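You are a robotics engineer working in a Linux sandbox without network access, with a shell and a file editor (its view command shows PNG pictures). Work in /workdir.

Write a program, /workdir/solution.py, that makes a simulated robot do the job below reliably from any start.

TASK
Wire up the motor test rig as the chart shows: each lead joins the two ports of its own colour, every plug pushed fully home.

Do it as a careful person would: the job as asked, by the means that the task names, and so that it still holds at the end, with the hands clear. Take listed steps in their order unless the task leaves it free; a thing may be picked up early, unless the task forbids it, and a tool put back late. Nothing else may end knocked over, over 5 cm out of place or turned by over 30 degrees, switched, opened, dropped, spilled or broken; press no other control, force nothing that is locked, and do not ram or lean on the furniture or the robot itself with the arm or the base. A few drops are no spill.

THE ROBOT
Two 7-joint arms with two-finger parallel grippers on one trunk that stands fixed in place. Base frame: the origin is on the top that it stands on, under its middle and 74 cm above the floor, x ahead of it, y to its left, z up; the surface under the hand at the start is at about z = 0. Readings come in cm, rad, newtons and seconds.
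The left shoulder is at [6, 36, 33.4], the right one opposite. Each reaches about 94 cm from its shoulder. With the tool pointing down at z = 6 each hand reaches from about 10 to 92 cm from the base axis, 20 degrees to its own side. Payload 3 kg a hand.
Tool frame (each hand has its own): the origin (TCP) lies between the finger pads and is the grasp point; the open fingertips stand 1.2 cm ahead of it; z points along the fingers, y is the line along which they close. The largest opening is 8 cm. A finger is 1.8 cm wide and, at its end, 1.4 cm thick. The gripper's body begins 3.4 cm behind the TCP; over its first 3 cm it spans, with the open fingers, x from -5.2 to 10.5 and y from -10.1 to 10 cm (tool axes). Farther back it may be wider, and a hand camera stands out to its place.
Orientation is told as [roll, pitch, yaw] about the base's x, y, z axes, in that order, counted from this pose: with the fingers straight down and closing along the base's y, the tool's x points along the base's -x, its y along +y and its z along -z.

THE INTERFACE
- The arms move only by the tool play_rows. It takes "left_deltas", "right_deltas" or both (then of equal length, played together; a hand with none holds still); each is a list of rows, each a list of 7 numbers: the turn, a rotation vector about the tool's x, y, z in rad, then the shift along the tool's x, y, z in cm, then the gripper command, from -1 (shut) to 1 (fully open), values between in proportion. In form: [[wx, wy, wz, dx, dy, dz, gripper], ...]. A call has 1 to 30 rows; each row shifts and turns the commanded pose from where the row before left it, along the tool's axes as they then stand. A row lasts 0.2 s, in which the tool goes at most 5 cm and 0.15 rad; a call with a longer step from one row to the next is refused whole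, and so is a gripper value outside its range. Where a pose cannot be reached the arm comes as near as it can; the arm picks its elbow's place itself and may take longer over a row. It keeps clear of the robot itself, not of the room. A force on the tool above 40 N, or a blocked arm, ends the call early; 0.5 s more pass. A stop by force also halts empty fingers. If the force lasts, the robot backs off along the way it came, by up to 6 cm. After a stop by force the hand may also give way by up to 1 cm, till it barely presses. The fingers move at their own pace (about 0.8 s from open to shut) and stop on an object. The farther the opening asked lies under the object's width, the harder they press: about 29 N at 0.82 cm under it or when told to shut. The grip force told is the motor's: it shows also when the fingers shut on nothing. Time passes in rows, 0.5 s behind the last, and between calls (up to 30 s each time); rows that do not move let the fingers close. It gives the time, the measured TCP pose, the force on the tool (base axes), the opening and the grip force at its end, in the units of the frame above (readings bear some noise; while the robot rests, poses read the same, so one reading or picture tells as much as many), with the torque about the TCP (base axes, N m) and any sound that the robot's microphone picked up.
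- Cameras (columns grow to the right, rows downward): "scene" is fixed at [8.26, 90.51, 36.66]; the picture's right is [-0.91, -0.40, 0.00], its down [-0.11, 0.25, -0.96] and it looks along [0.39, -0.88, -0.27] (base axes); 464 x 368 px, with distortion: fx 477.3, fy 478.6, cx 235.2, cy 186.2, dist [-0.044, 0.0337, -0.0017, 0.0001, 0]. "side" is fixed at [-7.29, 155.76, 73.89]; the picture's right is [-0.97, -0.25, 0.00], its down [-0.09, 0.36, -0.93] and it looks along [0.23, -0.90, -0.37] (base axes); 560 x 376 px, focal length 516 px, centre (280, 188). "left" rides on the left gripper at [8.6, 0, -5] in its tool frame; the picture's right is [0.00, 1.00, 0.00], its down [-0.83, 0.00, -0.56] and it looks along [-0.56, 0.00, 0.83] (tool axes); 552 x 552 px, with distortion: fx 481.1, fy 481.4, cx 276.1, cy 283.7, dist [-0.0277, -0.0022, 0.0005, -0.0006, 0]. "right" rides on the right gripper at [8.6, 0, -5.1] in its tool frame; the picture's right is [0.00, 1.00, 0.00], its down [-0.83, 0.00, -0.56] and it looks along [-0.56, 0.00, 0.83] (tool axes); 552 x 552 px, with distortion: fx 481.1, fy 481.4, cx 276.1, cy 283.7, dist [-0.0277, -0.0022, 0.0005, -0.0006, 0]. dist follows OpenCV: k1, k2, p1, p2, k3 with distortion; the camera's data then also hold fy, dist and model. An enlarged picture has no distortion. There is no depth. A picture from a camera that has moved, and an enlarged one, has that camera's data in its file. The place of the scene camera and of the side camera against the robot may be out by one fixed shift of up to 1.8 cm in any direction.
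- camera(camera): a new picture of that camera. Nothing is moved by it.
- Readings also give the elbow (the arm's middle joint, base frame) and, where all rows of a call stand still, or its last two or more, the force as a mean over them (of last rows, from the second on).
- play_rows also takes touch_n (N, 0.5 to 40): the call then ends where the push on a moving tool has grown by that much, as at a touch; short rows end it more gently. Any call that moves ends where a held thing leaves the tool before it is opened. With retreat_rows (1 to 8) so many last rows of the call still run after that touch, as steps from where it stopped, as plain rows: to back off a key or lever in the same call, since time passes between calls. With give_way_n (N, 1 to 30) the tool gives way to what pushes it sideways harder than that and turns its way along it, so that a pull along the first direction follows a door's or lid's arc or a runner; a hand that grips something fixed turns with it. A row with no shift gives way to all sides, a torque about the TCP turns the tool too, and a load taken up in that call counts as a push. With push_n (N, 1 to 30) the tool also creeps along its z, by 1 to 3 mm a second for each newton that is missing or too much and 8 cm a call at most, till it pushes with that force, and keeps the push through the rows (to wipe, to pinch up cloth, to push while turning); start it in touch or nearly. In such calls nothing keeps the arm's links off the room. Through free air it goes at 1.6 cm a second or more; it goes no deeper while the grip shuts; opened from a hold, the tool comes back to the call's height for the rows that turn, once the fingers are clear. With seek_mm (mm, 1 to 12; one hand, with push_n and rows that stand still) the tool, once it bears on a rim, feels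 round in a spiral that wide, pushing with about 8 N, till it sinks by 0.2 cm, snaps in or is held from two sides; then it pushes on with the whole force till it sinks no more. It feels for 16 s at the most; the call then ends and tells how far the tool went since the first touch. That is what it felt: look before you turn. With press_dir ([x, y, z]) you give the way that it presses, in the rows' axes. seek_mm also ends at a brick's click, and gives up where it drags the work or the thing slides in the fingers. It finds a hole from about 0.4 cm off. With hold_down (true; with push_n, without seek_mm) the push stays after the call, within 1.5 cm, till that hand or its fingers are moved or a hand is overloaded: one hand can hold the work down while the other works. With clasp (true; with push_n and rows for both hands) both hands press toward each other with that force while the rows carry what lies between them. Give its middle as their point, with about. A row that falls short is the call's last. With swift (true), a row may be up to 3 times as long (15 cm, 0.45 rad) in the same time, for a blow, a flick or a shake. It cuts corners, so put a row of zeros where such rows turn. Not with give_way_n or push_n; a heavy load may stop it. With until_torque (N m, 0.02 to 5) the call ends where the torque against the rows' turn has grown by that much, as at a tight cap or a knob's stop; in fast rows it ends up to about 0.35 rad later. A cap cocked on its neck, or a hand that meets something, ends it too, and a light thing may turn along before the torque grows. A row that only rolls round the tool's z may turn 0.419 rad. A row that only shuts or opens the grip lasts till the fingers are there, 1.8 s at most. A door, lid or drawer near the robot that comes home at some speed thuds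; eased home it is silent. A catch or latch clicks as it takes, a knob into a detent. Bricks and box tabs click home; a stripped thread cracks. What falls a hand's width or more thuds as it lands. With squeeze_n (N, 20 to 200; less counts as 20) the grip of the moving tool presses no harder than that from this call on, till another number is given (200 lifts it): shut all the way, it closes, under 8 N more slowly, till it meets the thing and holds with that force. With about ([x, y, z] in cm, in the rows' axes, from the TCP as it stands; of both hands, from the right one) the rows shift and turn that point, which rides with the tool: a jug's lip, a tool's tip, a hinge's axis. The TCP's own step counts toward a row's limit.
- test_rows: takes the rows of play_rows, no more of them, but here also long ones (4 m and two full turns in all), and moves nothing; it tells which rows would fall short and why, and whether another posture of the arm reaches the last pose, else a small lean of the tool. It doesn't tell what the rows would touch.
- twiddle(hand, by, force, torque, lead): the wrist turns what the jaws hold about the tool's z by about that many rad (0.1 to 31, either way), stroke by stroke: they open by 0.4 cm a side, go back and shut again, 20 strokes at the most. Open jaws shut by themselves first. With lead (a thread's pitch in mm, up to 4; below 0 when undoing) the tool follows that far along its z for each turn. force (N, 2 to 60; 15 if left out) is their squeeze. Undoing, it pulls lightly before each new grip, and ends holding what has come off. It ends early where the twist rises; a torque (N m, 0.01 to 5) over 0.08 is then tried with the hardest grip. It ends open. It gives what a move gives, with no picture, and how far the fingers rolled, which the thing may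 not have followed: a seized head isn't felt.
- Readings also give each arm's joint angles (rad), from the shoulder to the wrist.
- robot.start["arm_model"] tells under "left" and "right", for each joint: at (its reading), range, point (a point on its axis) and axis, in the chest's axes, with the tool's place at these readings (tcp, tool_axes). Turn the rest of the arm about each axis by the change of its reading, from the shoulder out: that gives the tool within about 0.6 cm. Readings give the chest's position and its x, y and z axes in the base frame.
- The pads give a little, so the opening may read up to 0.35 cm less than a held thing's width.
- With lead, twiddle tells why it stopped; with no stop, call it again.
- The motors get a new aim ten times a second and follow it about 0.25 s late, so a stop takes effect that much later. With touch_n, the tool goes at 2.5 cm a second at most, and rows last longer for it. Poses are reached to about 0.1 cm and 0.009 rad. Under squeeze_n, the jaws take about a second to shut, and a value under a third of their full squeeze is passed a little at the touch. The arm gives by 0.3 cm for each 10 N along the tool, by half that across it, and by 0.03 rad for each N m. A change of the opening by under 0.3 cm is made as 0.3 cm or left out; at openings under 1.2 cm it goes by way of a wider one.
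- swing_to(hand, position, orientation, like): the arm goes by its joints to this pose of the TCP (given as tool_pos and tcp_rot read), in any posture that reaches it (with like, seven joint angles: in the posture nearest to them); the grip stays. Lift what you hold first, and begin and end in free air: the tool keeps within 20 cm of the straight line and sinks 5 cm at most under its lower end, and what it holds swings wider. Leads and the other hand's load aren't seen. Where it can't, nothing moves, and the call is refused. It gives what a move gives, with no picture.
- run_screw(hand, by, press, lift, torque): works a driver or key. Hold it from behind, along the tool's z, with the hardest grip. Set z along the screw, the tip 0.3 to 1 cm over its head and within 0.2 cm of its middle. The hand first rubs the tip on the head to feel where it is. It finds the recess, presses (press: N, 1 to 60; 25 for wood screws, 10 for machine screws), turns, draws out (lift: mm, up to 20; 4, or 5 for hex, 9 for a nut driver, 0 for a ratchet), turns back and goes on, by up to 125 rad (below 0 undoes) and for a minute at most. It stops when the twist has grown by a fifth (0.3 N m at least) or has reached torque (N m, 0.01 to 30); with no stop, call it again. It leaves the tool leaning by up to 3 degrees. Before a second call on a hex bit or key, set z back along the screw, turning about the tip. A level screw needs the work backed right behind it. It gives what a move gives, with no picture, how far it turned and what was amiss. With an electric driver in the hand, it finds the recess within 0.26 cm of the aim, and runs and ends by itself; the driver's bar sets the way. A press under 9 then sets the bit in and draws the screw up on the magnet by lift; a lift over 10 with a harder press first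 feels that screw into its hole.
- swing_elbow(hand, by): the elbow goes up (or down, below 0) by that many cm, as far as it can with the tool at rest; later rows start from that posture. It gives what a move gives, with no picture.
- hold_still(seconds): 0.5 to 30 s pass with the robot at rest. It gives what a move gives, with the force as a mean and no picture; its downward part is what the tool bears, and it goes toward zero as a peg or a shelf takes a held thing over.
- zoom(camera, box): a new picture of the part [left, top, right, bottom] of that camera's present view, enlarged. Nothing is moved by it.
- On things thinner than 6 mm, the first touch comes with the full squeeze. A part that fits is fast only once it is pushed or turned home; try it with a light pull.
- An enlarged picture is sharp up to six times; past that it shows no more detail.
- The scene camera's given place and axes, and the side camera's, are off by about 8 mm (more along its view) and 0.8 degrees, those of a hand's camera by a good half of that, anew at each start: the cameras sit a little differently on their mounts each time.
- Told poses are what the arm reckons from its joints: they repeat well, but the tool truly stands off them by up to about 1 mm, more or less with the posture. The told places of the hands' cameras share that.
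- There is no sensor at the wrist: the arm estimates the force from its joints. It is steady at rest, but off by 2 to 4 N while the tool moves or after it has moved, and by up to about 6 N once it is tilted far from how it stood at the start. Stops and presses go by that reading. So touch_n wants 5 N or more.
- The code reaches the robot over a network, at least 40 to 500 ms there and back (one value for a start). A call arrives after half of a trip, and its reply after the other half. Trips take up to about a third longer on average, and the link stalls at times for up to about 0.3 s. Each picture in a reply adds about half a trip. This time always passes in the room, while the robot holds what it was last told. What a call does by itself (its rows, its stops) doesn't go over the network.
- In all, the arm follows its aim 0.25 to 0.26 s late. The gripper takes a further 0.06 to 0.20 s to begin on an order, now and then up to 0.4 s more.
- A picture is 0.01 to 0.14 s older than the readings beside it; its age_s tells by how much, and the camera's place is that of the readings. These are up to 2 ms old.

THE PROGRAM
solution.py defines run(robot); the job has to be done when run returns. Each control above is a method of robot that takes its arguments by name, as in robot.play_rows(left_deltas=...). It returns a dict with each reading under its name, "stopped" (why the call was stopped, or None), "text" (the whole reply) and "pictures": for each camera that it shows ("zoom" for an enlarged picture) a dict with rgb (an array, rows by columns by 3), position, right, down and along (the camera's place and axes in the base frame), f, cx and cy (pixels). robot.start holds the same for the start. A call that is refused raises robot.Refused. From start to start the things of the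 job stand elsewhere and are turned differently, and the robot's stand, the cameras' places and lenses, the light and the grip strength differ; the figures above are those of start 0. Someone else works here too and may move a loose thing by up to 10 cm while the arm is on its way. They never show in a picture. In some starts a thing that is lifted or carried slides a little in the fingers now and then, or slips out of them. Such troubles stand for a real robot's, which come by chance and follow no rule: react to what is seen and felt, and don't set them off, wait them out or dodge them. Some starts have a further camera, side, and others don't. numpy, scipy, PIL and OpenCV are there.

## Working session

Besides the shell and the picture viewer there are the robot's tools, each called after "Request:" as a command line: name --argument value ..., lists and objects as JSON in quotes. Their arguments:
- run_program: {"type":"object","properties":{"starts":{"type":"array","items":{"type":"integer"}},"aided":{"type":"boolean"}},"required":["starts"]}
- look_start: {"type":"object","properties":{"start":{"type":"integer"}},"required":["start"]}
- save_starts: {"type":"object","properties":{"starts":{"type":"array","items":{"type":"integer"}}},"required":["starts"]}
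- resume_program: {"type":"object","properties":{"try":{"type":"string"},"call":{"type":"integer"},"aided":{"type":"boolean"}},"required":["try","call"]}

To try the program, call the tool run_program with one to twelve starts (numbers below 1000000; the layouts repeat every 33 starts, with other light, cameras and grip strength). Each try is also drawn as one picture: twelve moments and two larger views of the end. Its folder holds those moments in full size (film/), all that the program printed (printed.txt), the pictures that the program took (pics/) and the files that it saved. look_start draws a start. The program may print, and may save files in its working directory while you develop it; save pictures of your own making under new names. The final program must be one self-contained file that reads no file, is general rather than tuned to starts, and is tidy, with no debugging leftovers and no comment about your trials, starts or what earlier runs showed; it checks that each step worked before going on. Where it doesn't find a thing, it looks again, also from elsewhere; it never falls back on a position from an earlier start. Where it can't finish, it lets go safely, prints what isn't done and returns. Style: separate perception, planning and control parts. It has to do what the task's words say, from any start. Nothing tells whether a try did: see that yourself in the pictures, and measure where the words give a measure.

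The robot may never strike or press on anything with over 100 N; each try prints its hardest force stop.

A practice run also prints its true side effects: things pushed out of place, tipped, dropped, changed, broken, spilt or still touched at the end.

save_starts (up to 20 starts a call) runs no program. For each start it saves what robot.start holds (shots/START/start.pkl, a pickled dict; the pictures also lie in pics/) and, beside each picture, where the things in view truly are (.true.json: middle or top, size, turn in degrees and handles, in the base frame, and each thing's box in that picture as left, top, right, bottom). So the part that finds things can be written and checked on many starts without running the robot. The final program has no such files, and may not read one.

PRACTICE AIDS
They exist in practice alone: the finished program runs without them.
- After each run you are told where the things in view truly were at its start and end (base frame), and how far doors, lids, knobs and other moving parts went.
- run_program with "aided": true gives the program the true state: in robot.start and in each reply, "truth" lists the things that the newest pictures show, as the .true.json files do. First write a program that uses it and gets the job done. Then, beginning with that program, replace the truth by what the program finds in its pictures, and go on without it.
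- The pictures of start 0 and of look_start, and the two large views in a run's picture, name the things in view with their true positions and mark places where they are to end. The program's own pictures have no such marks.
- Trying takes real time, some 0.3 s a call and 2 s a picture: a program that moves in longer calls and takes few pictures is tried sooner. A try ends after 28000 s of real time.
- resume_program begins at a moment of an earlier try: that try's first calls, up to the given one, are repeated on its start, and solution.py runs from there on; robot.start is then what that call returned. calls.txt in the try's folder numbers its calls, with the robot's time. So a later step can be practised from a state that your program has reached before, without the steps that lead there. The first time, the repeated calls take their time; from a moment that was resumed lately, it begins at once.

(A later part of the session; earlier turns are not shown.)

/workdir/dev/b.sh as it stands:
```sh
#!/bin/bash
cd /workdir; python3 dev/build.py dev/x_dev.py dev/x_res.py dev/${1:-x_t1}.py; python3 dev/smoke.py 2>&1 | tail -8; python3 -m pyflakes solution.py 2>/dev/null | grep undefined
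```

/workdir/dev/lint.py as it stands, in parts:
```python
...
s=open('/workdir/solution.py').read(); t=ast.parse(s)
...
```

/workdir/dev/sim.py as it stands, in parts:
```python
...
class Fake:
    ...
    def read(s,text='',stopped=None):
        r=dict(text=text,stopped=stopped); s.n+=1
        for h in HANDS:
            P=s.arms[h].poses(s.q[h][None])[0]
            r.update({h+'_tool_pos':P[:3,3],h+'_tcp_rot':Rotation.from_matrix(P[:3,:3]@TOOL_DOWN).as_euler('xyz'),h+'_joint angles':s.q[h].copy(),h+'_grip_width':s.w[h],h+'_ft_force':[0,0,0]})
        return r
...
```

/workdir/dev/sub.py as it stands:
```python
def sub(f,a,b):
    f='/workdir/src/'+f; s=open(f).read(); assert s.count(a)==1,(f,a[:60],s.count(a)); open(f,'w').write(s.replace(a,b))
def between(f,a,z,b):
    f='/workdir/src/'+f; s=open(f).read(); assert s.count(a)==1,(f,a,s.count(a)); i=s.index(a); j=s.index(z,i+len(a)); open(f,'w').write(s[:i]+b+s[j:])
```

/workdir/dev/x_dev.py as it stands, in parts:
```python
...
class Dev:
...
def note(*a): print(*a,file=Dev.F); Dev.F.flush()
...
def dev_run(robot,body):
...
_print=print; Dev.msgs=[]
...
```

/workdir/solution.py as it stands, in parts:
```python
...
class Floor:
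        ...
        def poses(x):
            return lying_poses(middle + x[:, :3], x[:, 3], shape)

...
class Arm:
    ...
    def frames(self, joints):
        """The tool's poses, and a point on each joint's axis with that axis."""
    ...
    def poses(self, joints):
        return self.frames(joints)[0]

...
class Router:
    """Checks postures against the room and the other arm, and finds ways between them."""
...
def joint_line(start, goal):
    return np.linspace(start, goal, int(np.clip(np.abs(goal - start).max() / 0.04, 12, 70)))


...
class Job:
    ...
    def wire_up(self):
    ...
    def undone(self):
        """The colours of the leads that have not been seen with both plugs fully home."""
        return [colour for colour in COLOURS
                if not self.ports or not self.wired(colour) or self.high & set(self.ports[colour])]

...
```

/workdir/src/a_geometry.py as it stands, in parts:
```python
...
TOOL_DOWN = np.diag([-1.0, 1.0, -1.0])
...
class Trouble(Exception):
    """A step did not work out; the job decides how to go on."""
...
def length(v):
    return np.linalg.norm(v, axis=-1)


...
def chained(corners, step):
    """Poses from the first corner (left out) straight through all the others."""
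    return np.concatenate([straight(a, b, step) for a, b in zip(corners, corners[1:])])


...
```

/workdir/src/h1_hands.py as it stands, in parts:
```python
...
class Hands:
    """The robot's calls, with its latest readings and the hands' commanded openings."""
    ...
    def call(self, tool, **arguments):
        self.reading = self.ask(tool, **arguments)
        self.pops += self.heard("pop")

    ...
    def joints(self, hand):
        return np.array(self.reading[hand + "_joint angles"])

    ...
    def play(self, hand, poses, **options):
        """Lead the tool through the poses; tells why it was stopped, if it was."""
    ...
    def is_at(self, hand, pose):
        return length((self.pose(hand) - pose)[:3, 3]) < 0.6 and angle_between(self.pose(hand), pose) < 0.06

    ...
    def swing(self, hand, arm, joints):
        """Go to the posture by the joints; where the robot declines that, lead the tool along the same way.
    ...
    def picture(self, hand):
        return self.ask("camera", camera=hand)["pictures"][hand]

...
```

View /workdir/dev/a.png

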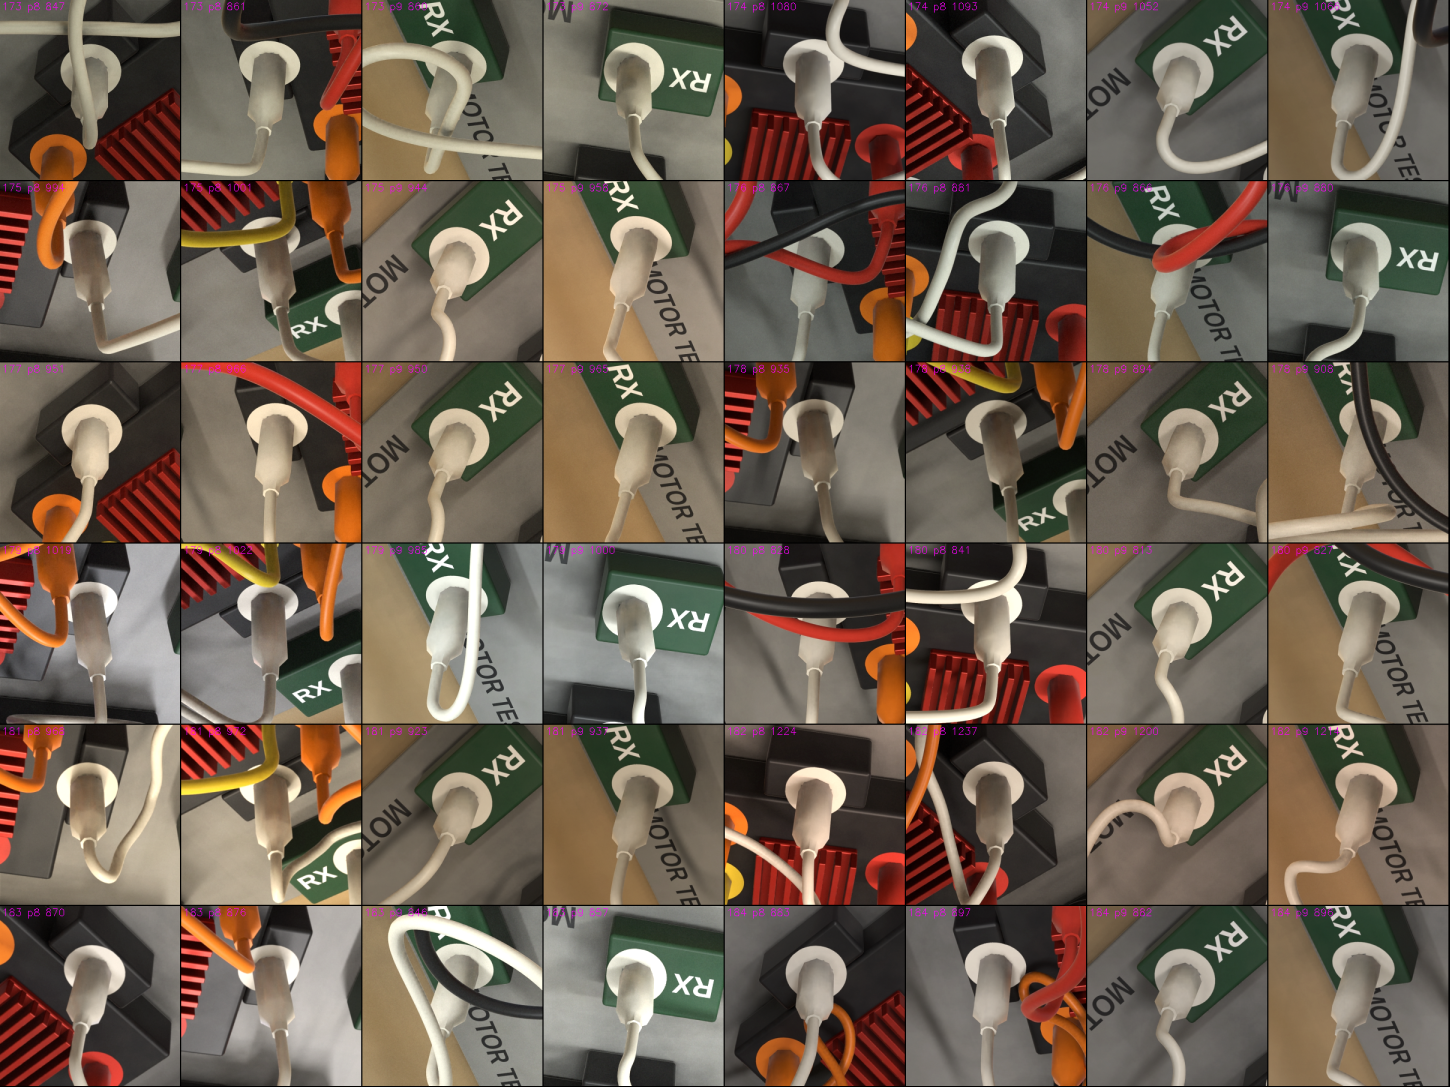

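```bash
cd /workdir; ls runs/0[89]*/log.txt | wc -l; cat runs/0[89]*/log.txt | grep -c " swin "; grep -h "REFUSED" runs/0[89]*/log.txt | sed 's/ *#[0-9]* //; s/\[.*//; s/[0-9.]\+/N/g' | sort | uniq -c | sort -rn | cut -c1-330 | head; grep -l "blocked" runs/0[789]*/printed.txt runs/0[789]*/log.txt | tr '\n' ' '; echo; grep -h "" runs/09[2367]*/printed.txt | sed 's/^[a-z]* lead: //; s/[0-9.]\+/N/g' | cut -c1-140 | sort | uniq -c | sort -rn
```

```text
61
18055
    119 swing_to REFUSED it found no way there; nothing moved
     12 swing_to REFUSED it found no way there; nothing moved 
runs/089_start123/printed.txt runs/093_start160/printed.txt runs/095_start160/printed.txt runs/097_start175/printed.txt runs/073_start6/log.txt runs/084_start95/log.txt runs/085_start110/log.txt runs/089_start115/log.txt runs/089_start123/log.txt runs/091_start125/log.txt runs/091_start135/log.txt runs/095_start160/log.txt 
     46 All leads are wiredN
     34 no plug can be taken where it lies
     21 the plug does not look home
     15 the grasp missed
     12 a plug is out of its port again
      7 something is in the fingers' way
      5 the left hand did not get there (stopped in row N (left hand): the held thing left the tool; the commanded pose is now the measured one)
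      5 no loose plug was found
      4 the right hand did not get there (stopped in row N (right hand): the held thing left the tool; the commanded pose is now the measured one)
      3 the plug sits badly in the fingers
      3 a plug stands N cm high
      2 the right arm was stopped (stopped (right hand): the held thing left the tool; the commanded pose is now the measured one)
      2 the right arm found no way back
      2 the plug is not where it was seen
      1 there is no way to the lead
      1 there is no way to lay the lead down
      1 the right hand did not get there (stopped in row N (right hand): the arm was blocked (forearm on something outside); the commanded pose is n
      1 the right arm was stopped (stopped (right hand): the arm was blocked; the commanded pose is now the measured one)
      1 the right arm was stopped (stopped (right hand): the arm was blocked (upper arm on something outside); the commanded pose is now the measure
      1 the right arm was stopped (stopped (right hand): the arm was blocked (forearm on something outside); the commanded pose is now the measured 
      1 the plug did not snap in
      1 the left arm was stopped (stopped in row N (right hand): the arm was blocked (hand on the other arm); the commanded pose is now the measured
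      1 the hands cannot meet
```

```bash
cd /workdir; for f in runs/084_start95 runs/085_start110 runs/089_start115 runs/089_start123 runs/091_start125 runs/091_start135; do echo == $f; grep -n -B7 -m1 "blocked" $f/log.txt | cut -c1-210; done
```

```text
== runs/084_start95
1437-   #1073 t1773 play l [32.9 24.8  9. ] [  0  -8 -71] w 1.02 F [ 3. -3.  0.]   
1438-> hand_over left black>6 cpu 117
1439-   #1074 swing_to REFUSED it found no way there; nothing moved
1440-   #1075 t1781 play l [38.39 25.48 11.37] [ 25   9 -94] w 1.02 F [ 1. -3. -0.]   
1441-   #1076 swing_to REFUSED it found no way there; nothing moved
1442-   #1077 t1787 play l [38.33 26.45 11.07] [  19   25 -128] w 1.02 F [ 2. -1. -0.]   
1443-   #1078 swing_to REFUSED it found no way there; nothing moved
1444:   #1079 t1793 play l [39.56 24.77 10.69] [  33   39 -106] w 1.02 F [ 2. -1.  2.]  the arm was blocked (arm near the robot's body) 
== runs/085_start110
202-   #156 t245 play r [28.65 -8.83  1.9 ] [  0 -13  50] w 1.01 F [-1. -2.  2.]   
203-   #157 t247 play r [31.62 -8.77  9.22] [  0 -13  50] w 1.01 F [-1. -2. -0.]   
204-> hand_over right blue>3 cpu 20
205-   #158 swing_to REFUSED it found no way there; nothing moved
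206-   #159 t254 play r [40.44 -8.78 15.51] [  8 -27  79] w 1.01 F [-0.  0.  2.]   
207-   #160 t256 swin r [39.64 -9.82 15.8 ] [ -7 -22  79] w 1.01 F [0. 0. 1.]   
208-   #161 swing_to REFUSED it found no way there; nothing moved
209:   #162 t261 play r [ 39.09 -11.22  15.91] [ -4 -28  82] w 1.01 F [-0. -2.  0.]  the arm was blocked (forearm on something outside) 
== runs/089_start115
477-   #364 zoom {'camera': 'right', 'box': [160, 215, 407, 462]}
478-   fit 20 near yellow [18.47  2.56  0.76] slope -18 moved [ 0.   -0.01  0.09] [-0.01  0.01] roll 0 fit [0.79] | err [ 0.07  0.06 -0.14] 72
479-   #365 t564 play r [18.74  1.2   2.71] [ 0 -6 98] w 2.02 F [ 0. -0. -0.]   
480-   #366 t566 play r [18.64  1.37  1.34] [ 0 -6 98] w 2.02 F [ 1. -0.  0.] {'touch_n': 12}  
481-   #367 t567 play r [18.64  1.37  1.34] [ 0 -6 98] w 1.07 F [ 0. -0. -0.]   
482-   #368 t571 play r [18.68  1.29 25.3 ] [ 0 -6 98] w 1.07 F [ 0. -0. -1.]   
483-> hand_over right yellow>1 cpu 45
484:   #369 t574 swin r [20.54  1.86 25.69] [  4  -6 100] w 1.07 F [-0.  1.  0.]  the arm was blocked (upper arm on something outside) 
== runs/089_start123
1759-   #1329 t2625 play r [12.59  0.37 17.78] [ -15   32 -148] w 2.99 F [-1.  1. -0.]   
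1760-   #1330 t2626 play r [12.59  0.38 17.77] [ -15   32 -148] w 1.67 F [-1.  1. -0.]   
1761-   #1331 t2628 play r [12.29 -0.14 18.64] [ -15   32 -148] w 1.67 F [0. 1. 0.]   
1762-   #1332 t2629 play r [12.02 -0.68 19.5 ] [ -15   32 -148] w 1.67 F [-0.  1.  0.] {'touch_n': 5}  
1763-   #1333 t2631 play r [12.04 -0.65 19.58] [ -15   32 -148] w 5.98 F [-1.  1.  0.]   
1764-   #1334 t2636 swin r [14.23  5.19 28.42] [ -21   37 -158] w 5.98 F [-1.  2.  1.]   
1765-   #1335 t2638 swin r [18.58 -1.18 30.27] [   2    9 -166] w 5.98 F [0. 0. 1.]   
1766:   #1336 t2641 swin r [21.39 -3.61 31.03] [  5   5 175] w 5.98 F [-0.  0. -1.]  the arm was blocked 
== runs/091_start125
1033-   #790 t1363 play l [34.34 25.35  7.47] [  -2   24 -120] w 0.98 F [1. 0. 2.]   
1034-   #791 t1366 swin l [34.6  28.16  8.38] [  -3   21 -144] w 0.98 F [-0. -0.  2.]   
1035-   #792 swing_to REFUSED it found no way there; nothing moved
1036-   #793 t1372 play l [33.68 29.17  8.39] [ -24   16 -152] w 0.98 F [2. 1. 2.]   left hand out of reach, approached as far as the arm can: row 26 (row 26: joint 5, 6 at its end (1 is at the shoulder); short
1037-   #794 t1374 swin l [34.3  29.38  9.54] [   1    7 -149] w 0.98 F [-1.  0.  2.]   
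1038-   #795 t1375 swin l [34.9  29.46 10.47] [  10    9 -142] w 0.98 F [-0. -0.  1.]   
1039-   #796 swing_to REFUSED it found no way there; nothing moved
1040:   #797 t1377 play l [35.67 28.8  10.1 ] [  10   11 -140] w 0.98 F [-2. -1.  2.]  the arm was blocked (arm near the robot's body) 
== runs/091_start135
599-   #456 t887 swin r [23.61  6.69 11.82] [   2   24 -141] w 1.05 F [ 1.  0. -1.]   
600-   #457 t888 play l [37.02 37.06 43.99] [  0   0 -90] w 3.97 F [ 0. -1.  0.]   
601-   #458 t891 swin l [31.11 16.84 14.98] [-62  18 -47] w 3.97 F [2. 2. 0.]   
602-   #459 t892 swin l [30.31 14.23 14.1 ] [-63  34 -37] w 3.97 F [ 2.  3. -2.]   
603-   #460 t894 swin l [29.4  11.45 13.59] [-61  50 -28] w 3.97 F [ 1.  2. -1.]   
604-   #461 zoom {'camera': 'left', 'box': [160, 197, 393, 430]}
605-   fit 38 over white [ 1.56 -0.01  1.22] slope -53 moved [-0.34  0.41 -0.27] [ 0.46 -0.57] roll 10 fit 0.66
606:   #462 t896 play l [27.73 10.   11.34] [-110   52  -66] w 3.97 F [ 0.  3. -3.]  the arm was blocked 
```

```bash
cd /workdir; grep -H -B1 -A1 "REFUSED.*\[" runs/0[89]*/log.txt | sed 's/runs\///; s/\/log.txt//; s/swing_to REFUSED it found no way there; nothing moved/REF/' | cut -c1-215 | head -n 60; for r in runs/09[01]*/log.txt runs/08[4-9]*/log.txt; do echo -n "$(grep -c REFUSED $r) "; done
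```

```text
095_start160-   #15 t2273 play l [19.15  3.03 10.34] [-11  56  -3] w 1.06 F [-0.  2.  2.]  [0.67 0.27 0.16 2.52 0.83 1.17 0.22] [ 1.23 -0.58  0.1   2.94 -0.99  0.31 -1.35]  
095_start160:   #16 REF [ 1.04  0.11  0.09  2.61  0.3   0.7  -0.04]
095_start160-   #17 t2278 play l [20.11  0.71  9.93] [ -8  17 -54] w 1.06 F [ 1.  2. -0.]  [-0.39  0.83  1.35  2.56 -0.83  0.93  0.78] [ 1.23 -0.58  0.1   2.94 -0.99  0.31 -1.35]  
095_start160:   #18 REF [ 0.25  0.32  0.89  2.46 -0.23  0.93 -0.02]
095_start160-   #19 t2284 play l [19.81  1.3   8.5 ] [ -8  25 -75] w 1.06 F [ 0.  1. -1.]  [-0.35  1.62  1.47  2.37 -1.27  1.77  0.77] [ 1.23 -0.58  0.1   2.94 -0.99  0.31 -1.35]  left hand out of reach, approached 
095_start160:   #20 REF [ 0.06  0.99  1.16  2.13 -0.68  1.63  0.07]
095_start160-   #21 t2288 play l [19.95  0.98  8.97] [ -29   40 -110] w 1.06 F [1. 0. 0.]  [-0.07  1.44  1.38  2.09 -0.95  1.93  0.31] [ 1.23 -0.58  0.1   2.94 -0.99  0.31 -1.35]  
095_start160:   #22 REF [ 0.56  0.7   0.72  2.01 -0.37  1.64  0.03]
095_start160-   #23 t2288 play l [19.95  0.99  8.96] [ -29   40 -110] w 1.06 F [1. 1. 0.]  [-0.07  1.44  1.38  2.09 -0.95  1.93  0.31] [ 1.23 -0.58  0.1   2.94 -0.99  0.31 -1.35]  left hand out of reach, approached 
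095_start160:   #24 REF [ 0.63  0.76  0.67  1.93 -0.35  1.74 -0.09]
095_start160-   #25 t2289 play l [19.95  0.99  8.96] [ -29   40 -110] w 1.06 F [1. 1. 0.]  [-0.07  1.44  1.38  2.09 -0.95  1.93  0.31] [ 1.23 -0.58  0.1   2.94 -0.99  0.31 -1.35]  left hand out of reach, approached 
095_start160:   #26 REF [ 0.54  1.09  0.82  1.66 -0.43  2.14 -0.12]
095_start160-   #27 t2293 play l [20.   -0.69  9.9 ] [ -71   55 -149] w 1.06 F [ 0. -1.  2.]  [ 0.32  1.43  1.16  1.62 -0.63  2.32  0.17] [ 1.23 -0.58  0.1   2.94 -0.99  0.31 -1.35]  
095_start160:   #28 REF [ 0.5   0.38  0.66  2.33 -0.17  1.19 -0.65]
095_start160-   #29 t2298 play l [15.99  0.05  9.3 ] [ -52   41 -133] w 1.06 F [1. 0. 1.]  [ 0.08  1.65  1.4   1.9  -0.86  2.16  0.26] [ 1.23 -0.58  0.1   2.94 -0.99  0.31 -1.35]  left hand out of reach, approached 
095_start160:   #30 REF [ 0.33  0.71  0.92  2.16 -0.42  1.51 -0.42]
095_start160-   #31 t2299 play l [15.99  0.05  9.3 ] [ -52   41 -133] w 1.06 F [1. 0. 1.]  [ 0.08  1.65  1.4   1.9  -0.86  2.16  0.26] [ 1.23 -0.58  0.1   2.94 -0.99  0.31 -1.35]  left hand out of reach, approached 
095_start160:   #32 REF [ 0.43  0.78  0.85  2.04 -0.41  1.65 -0.51]
095_start160-   #33 t2300 play l [15.99  0.05  9.3 ] [ -52   41 -133] w 1.06 F [1. 0. 1.]  [ 0.08  1.65  1.4   1.9  -0.86  2.16  0.26] [ 1.23 -0.58  0.1   2.94 -0.99  0.31 -1.35]  left hand out of reach, approached 
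095_start160:   #34 REF [ 0.37  1.08  1.02  1.89 -0.57  1.95 -0.19]
095_start160-   #35 t2304 play l [17.01 -0.01  9.48] [ -56   43 -143] w 1.06 F [-0.  0.  0.]  [ 0.18  1.56  1.35  1.84 -0.83  2.23  0.14] [ 1.23 -0.58  0.1   2.94 -0.99  0.31 -1.35]  
095_start160:   #36 REF [ 0.46  0.88  0.89  1.96 -0.5   1.82 -0.28]
095_start160-   #37 t2308 play l [18.28 -0.03 10.08] [ -50   43 -139] w 1.06 F [-0.  0. -2.]  [ 0.12  1.67  1.44  1.85 -0.93  2.31  0.21] [ 1.23 -0.58  0.1   2.94 -0.99  0.31 -1.35]  
095_start160:   #38 REF [ 0.42  0.88  0.93  1.97 -0.54  1.81 -0.23]
095_start160-   #39 t2309 play l [18.12  0.02 10.06] [ -50   43 -139] w 1.06 F [ 0. -0. -2.]  [ 0.12  1.67  1.44  1.85 -0.93  2.31  0.21] [ 1.23 -0.58  0.1   2.94 -0.99  0.31 -1.35]  left hand out of reach, approach
0 0 0 0 0 0 13 1 5 3 1 0 8 2 1 1 0 0 0 0 1 2 0 6 3 0 1 0 2 3 1 1 3 0 0 1 8 3 0 1 0 0 0 2 1 3 8 2 4 12 2 0 1 13 0 
```

```bash
cd /workdir; python3 - <<'E'
exec(open('dev/sub.py').read())
between('h1_hands.py','''    def swing(self, hand, arm, joints):''','''    def picture(self, hand):''','''    def swing(self, hand, arm, joints):
        """Go to the posture by the joints; where the robot declines that, lead the tool along the same way.
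        Tells whether the arm came to about that posture."""
        pose = arm.poses(joints[None])[0]
        try:
            self.call("swing_to", hand=hand, position=pose[:3, 3].tolist(), like=joints.tolist(),
                      orientation=Rotation.from_matrix(pose[:3, :3] @ TOOL_DOWN).as_euler("xyz").tolist())
        except Refusal:
            self.lead(hand, arm, joint_line(self.joints(hand), joints))
        if self.reading["stopped"]:
            raise Trouble(f"the {hand} arm was stopped ({self.reading['stopped']})")
        return self.is_at(hand, pose) and np.abs(self.joints(hand) - joints).max() < 0.3

    def lead(self, hand, arm, way):
        """Lead the tool along a way of postures, a short stretch at a time, as long as the elbow keeps to it."""
        for stretch in np.array_split(way[1:], len(way) // 5):
            stopped = self.play(hand, chained([self.pose(hand), *arm.poses(stretch)], 3))
            elbow, wanted = arm.frames(np.array([self.joints(hand), stretch[-1]]))[1][:, 3]
            if stopped or length(elbow - wanted) > 7:
                break

''')
E
sed -n '/^def straight/,/^def [a-z_]*(.*):$/p;/^def chained/,/^$/p' src/a_geometry.py; cat > dev/x_t4.py <<'E'
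import resource
_ld2=Hands.lead
def _lld2(s,hand,arm,way):
    _ld2(s,hand,arm,way); e=arm.frames(np.array([s.joints(hand),way[-1]]))[1][:,3]; note('   LEAD',hand,'done' if s.is_at(hand,arm.poses(way[-1:])[0]) else 'cut','elbow',e[0],'goal',e[1])
Hands.lead=_lld2
_sh=Router.shortest
def _lsh(s,*a):
    r=_sh(s,*a); Dev.msgs.append(f'#{Dev.n} TREE'); note('   TREE',r); return r
Router.shortest=_lsh
def run(robot):
    Dev.joints=True
    dev_run(robot,lambda job: job.wire_up())
    _print(len(Dev.job.room.seated),Dev.job.undone(),resource.getrusage(resource.RUSAGE_SELF).ru_maxrss//1024,'MB',' / '.join(Dev.msgs)[:600])
E
python3 dev/build.py; python3 dev/lint.py; python3 dev/smoke.py; awk 'length>120' solution.py; cp solution.py dev/bak/solution_101.py; cp -r src dev/bak/src_101; bash dev/b.sh x_t4; grep -n "Dev.truth" dev/x_dev.py | cut -c1-60
```

```text
def straight(a, b, step, turn_step=0.1):
    """Poses from a (left out) to b, on a line and about one axis."""
    spin = Rotation.from_matrix(b[:3, :3] @ a[:3, :3].T).as_rotvec()
    shift = b[:3, 3] - a[:3, 3]
    count = int(np.ceil(max(length(shift) / step, length(spin) / turn_step, 1e-3)))
    return np.array([make_pose(a[:3, 3] + s * shift, Rotation.from_rotvec(s * spin).as_matrix() @ a[:3, :3])
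                     for s in np.arange(1, count + 1) / count])


def chained(corners, step):
def chained(corners, step):
    """Poses from the first corner (left out) straight through all the others."""
    return np.concatenate([straight(a, b, step) for a, b in zip(corners, corners[1:])])

undefined set() 2668 lines
smoke ok: first call play_rows
13:            if 'truth' in r and r['truth']: Dev.truth=r['
40:    _vi(s,picture,mount,balls,palette,*a,**k); s.dev=dict
44:    T=[t for t in (Dev.truth or []) if t['name']==shape.c
122:    packed=pack(view); before,ag=s.signs,s.agreement; _t
smoke ok: first call play_rows
```

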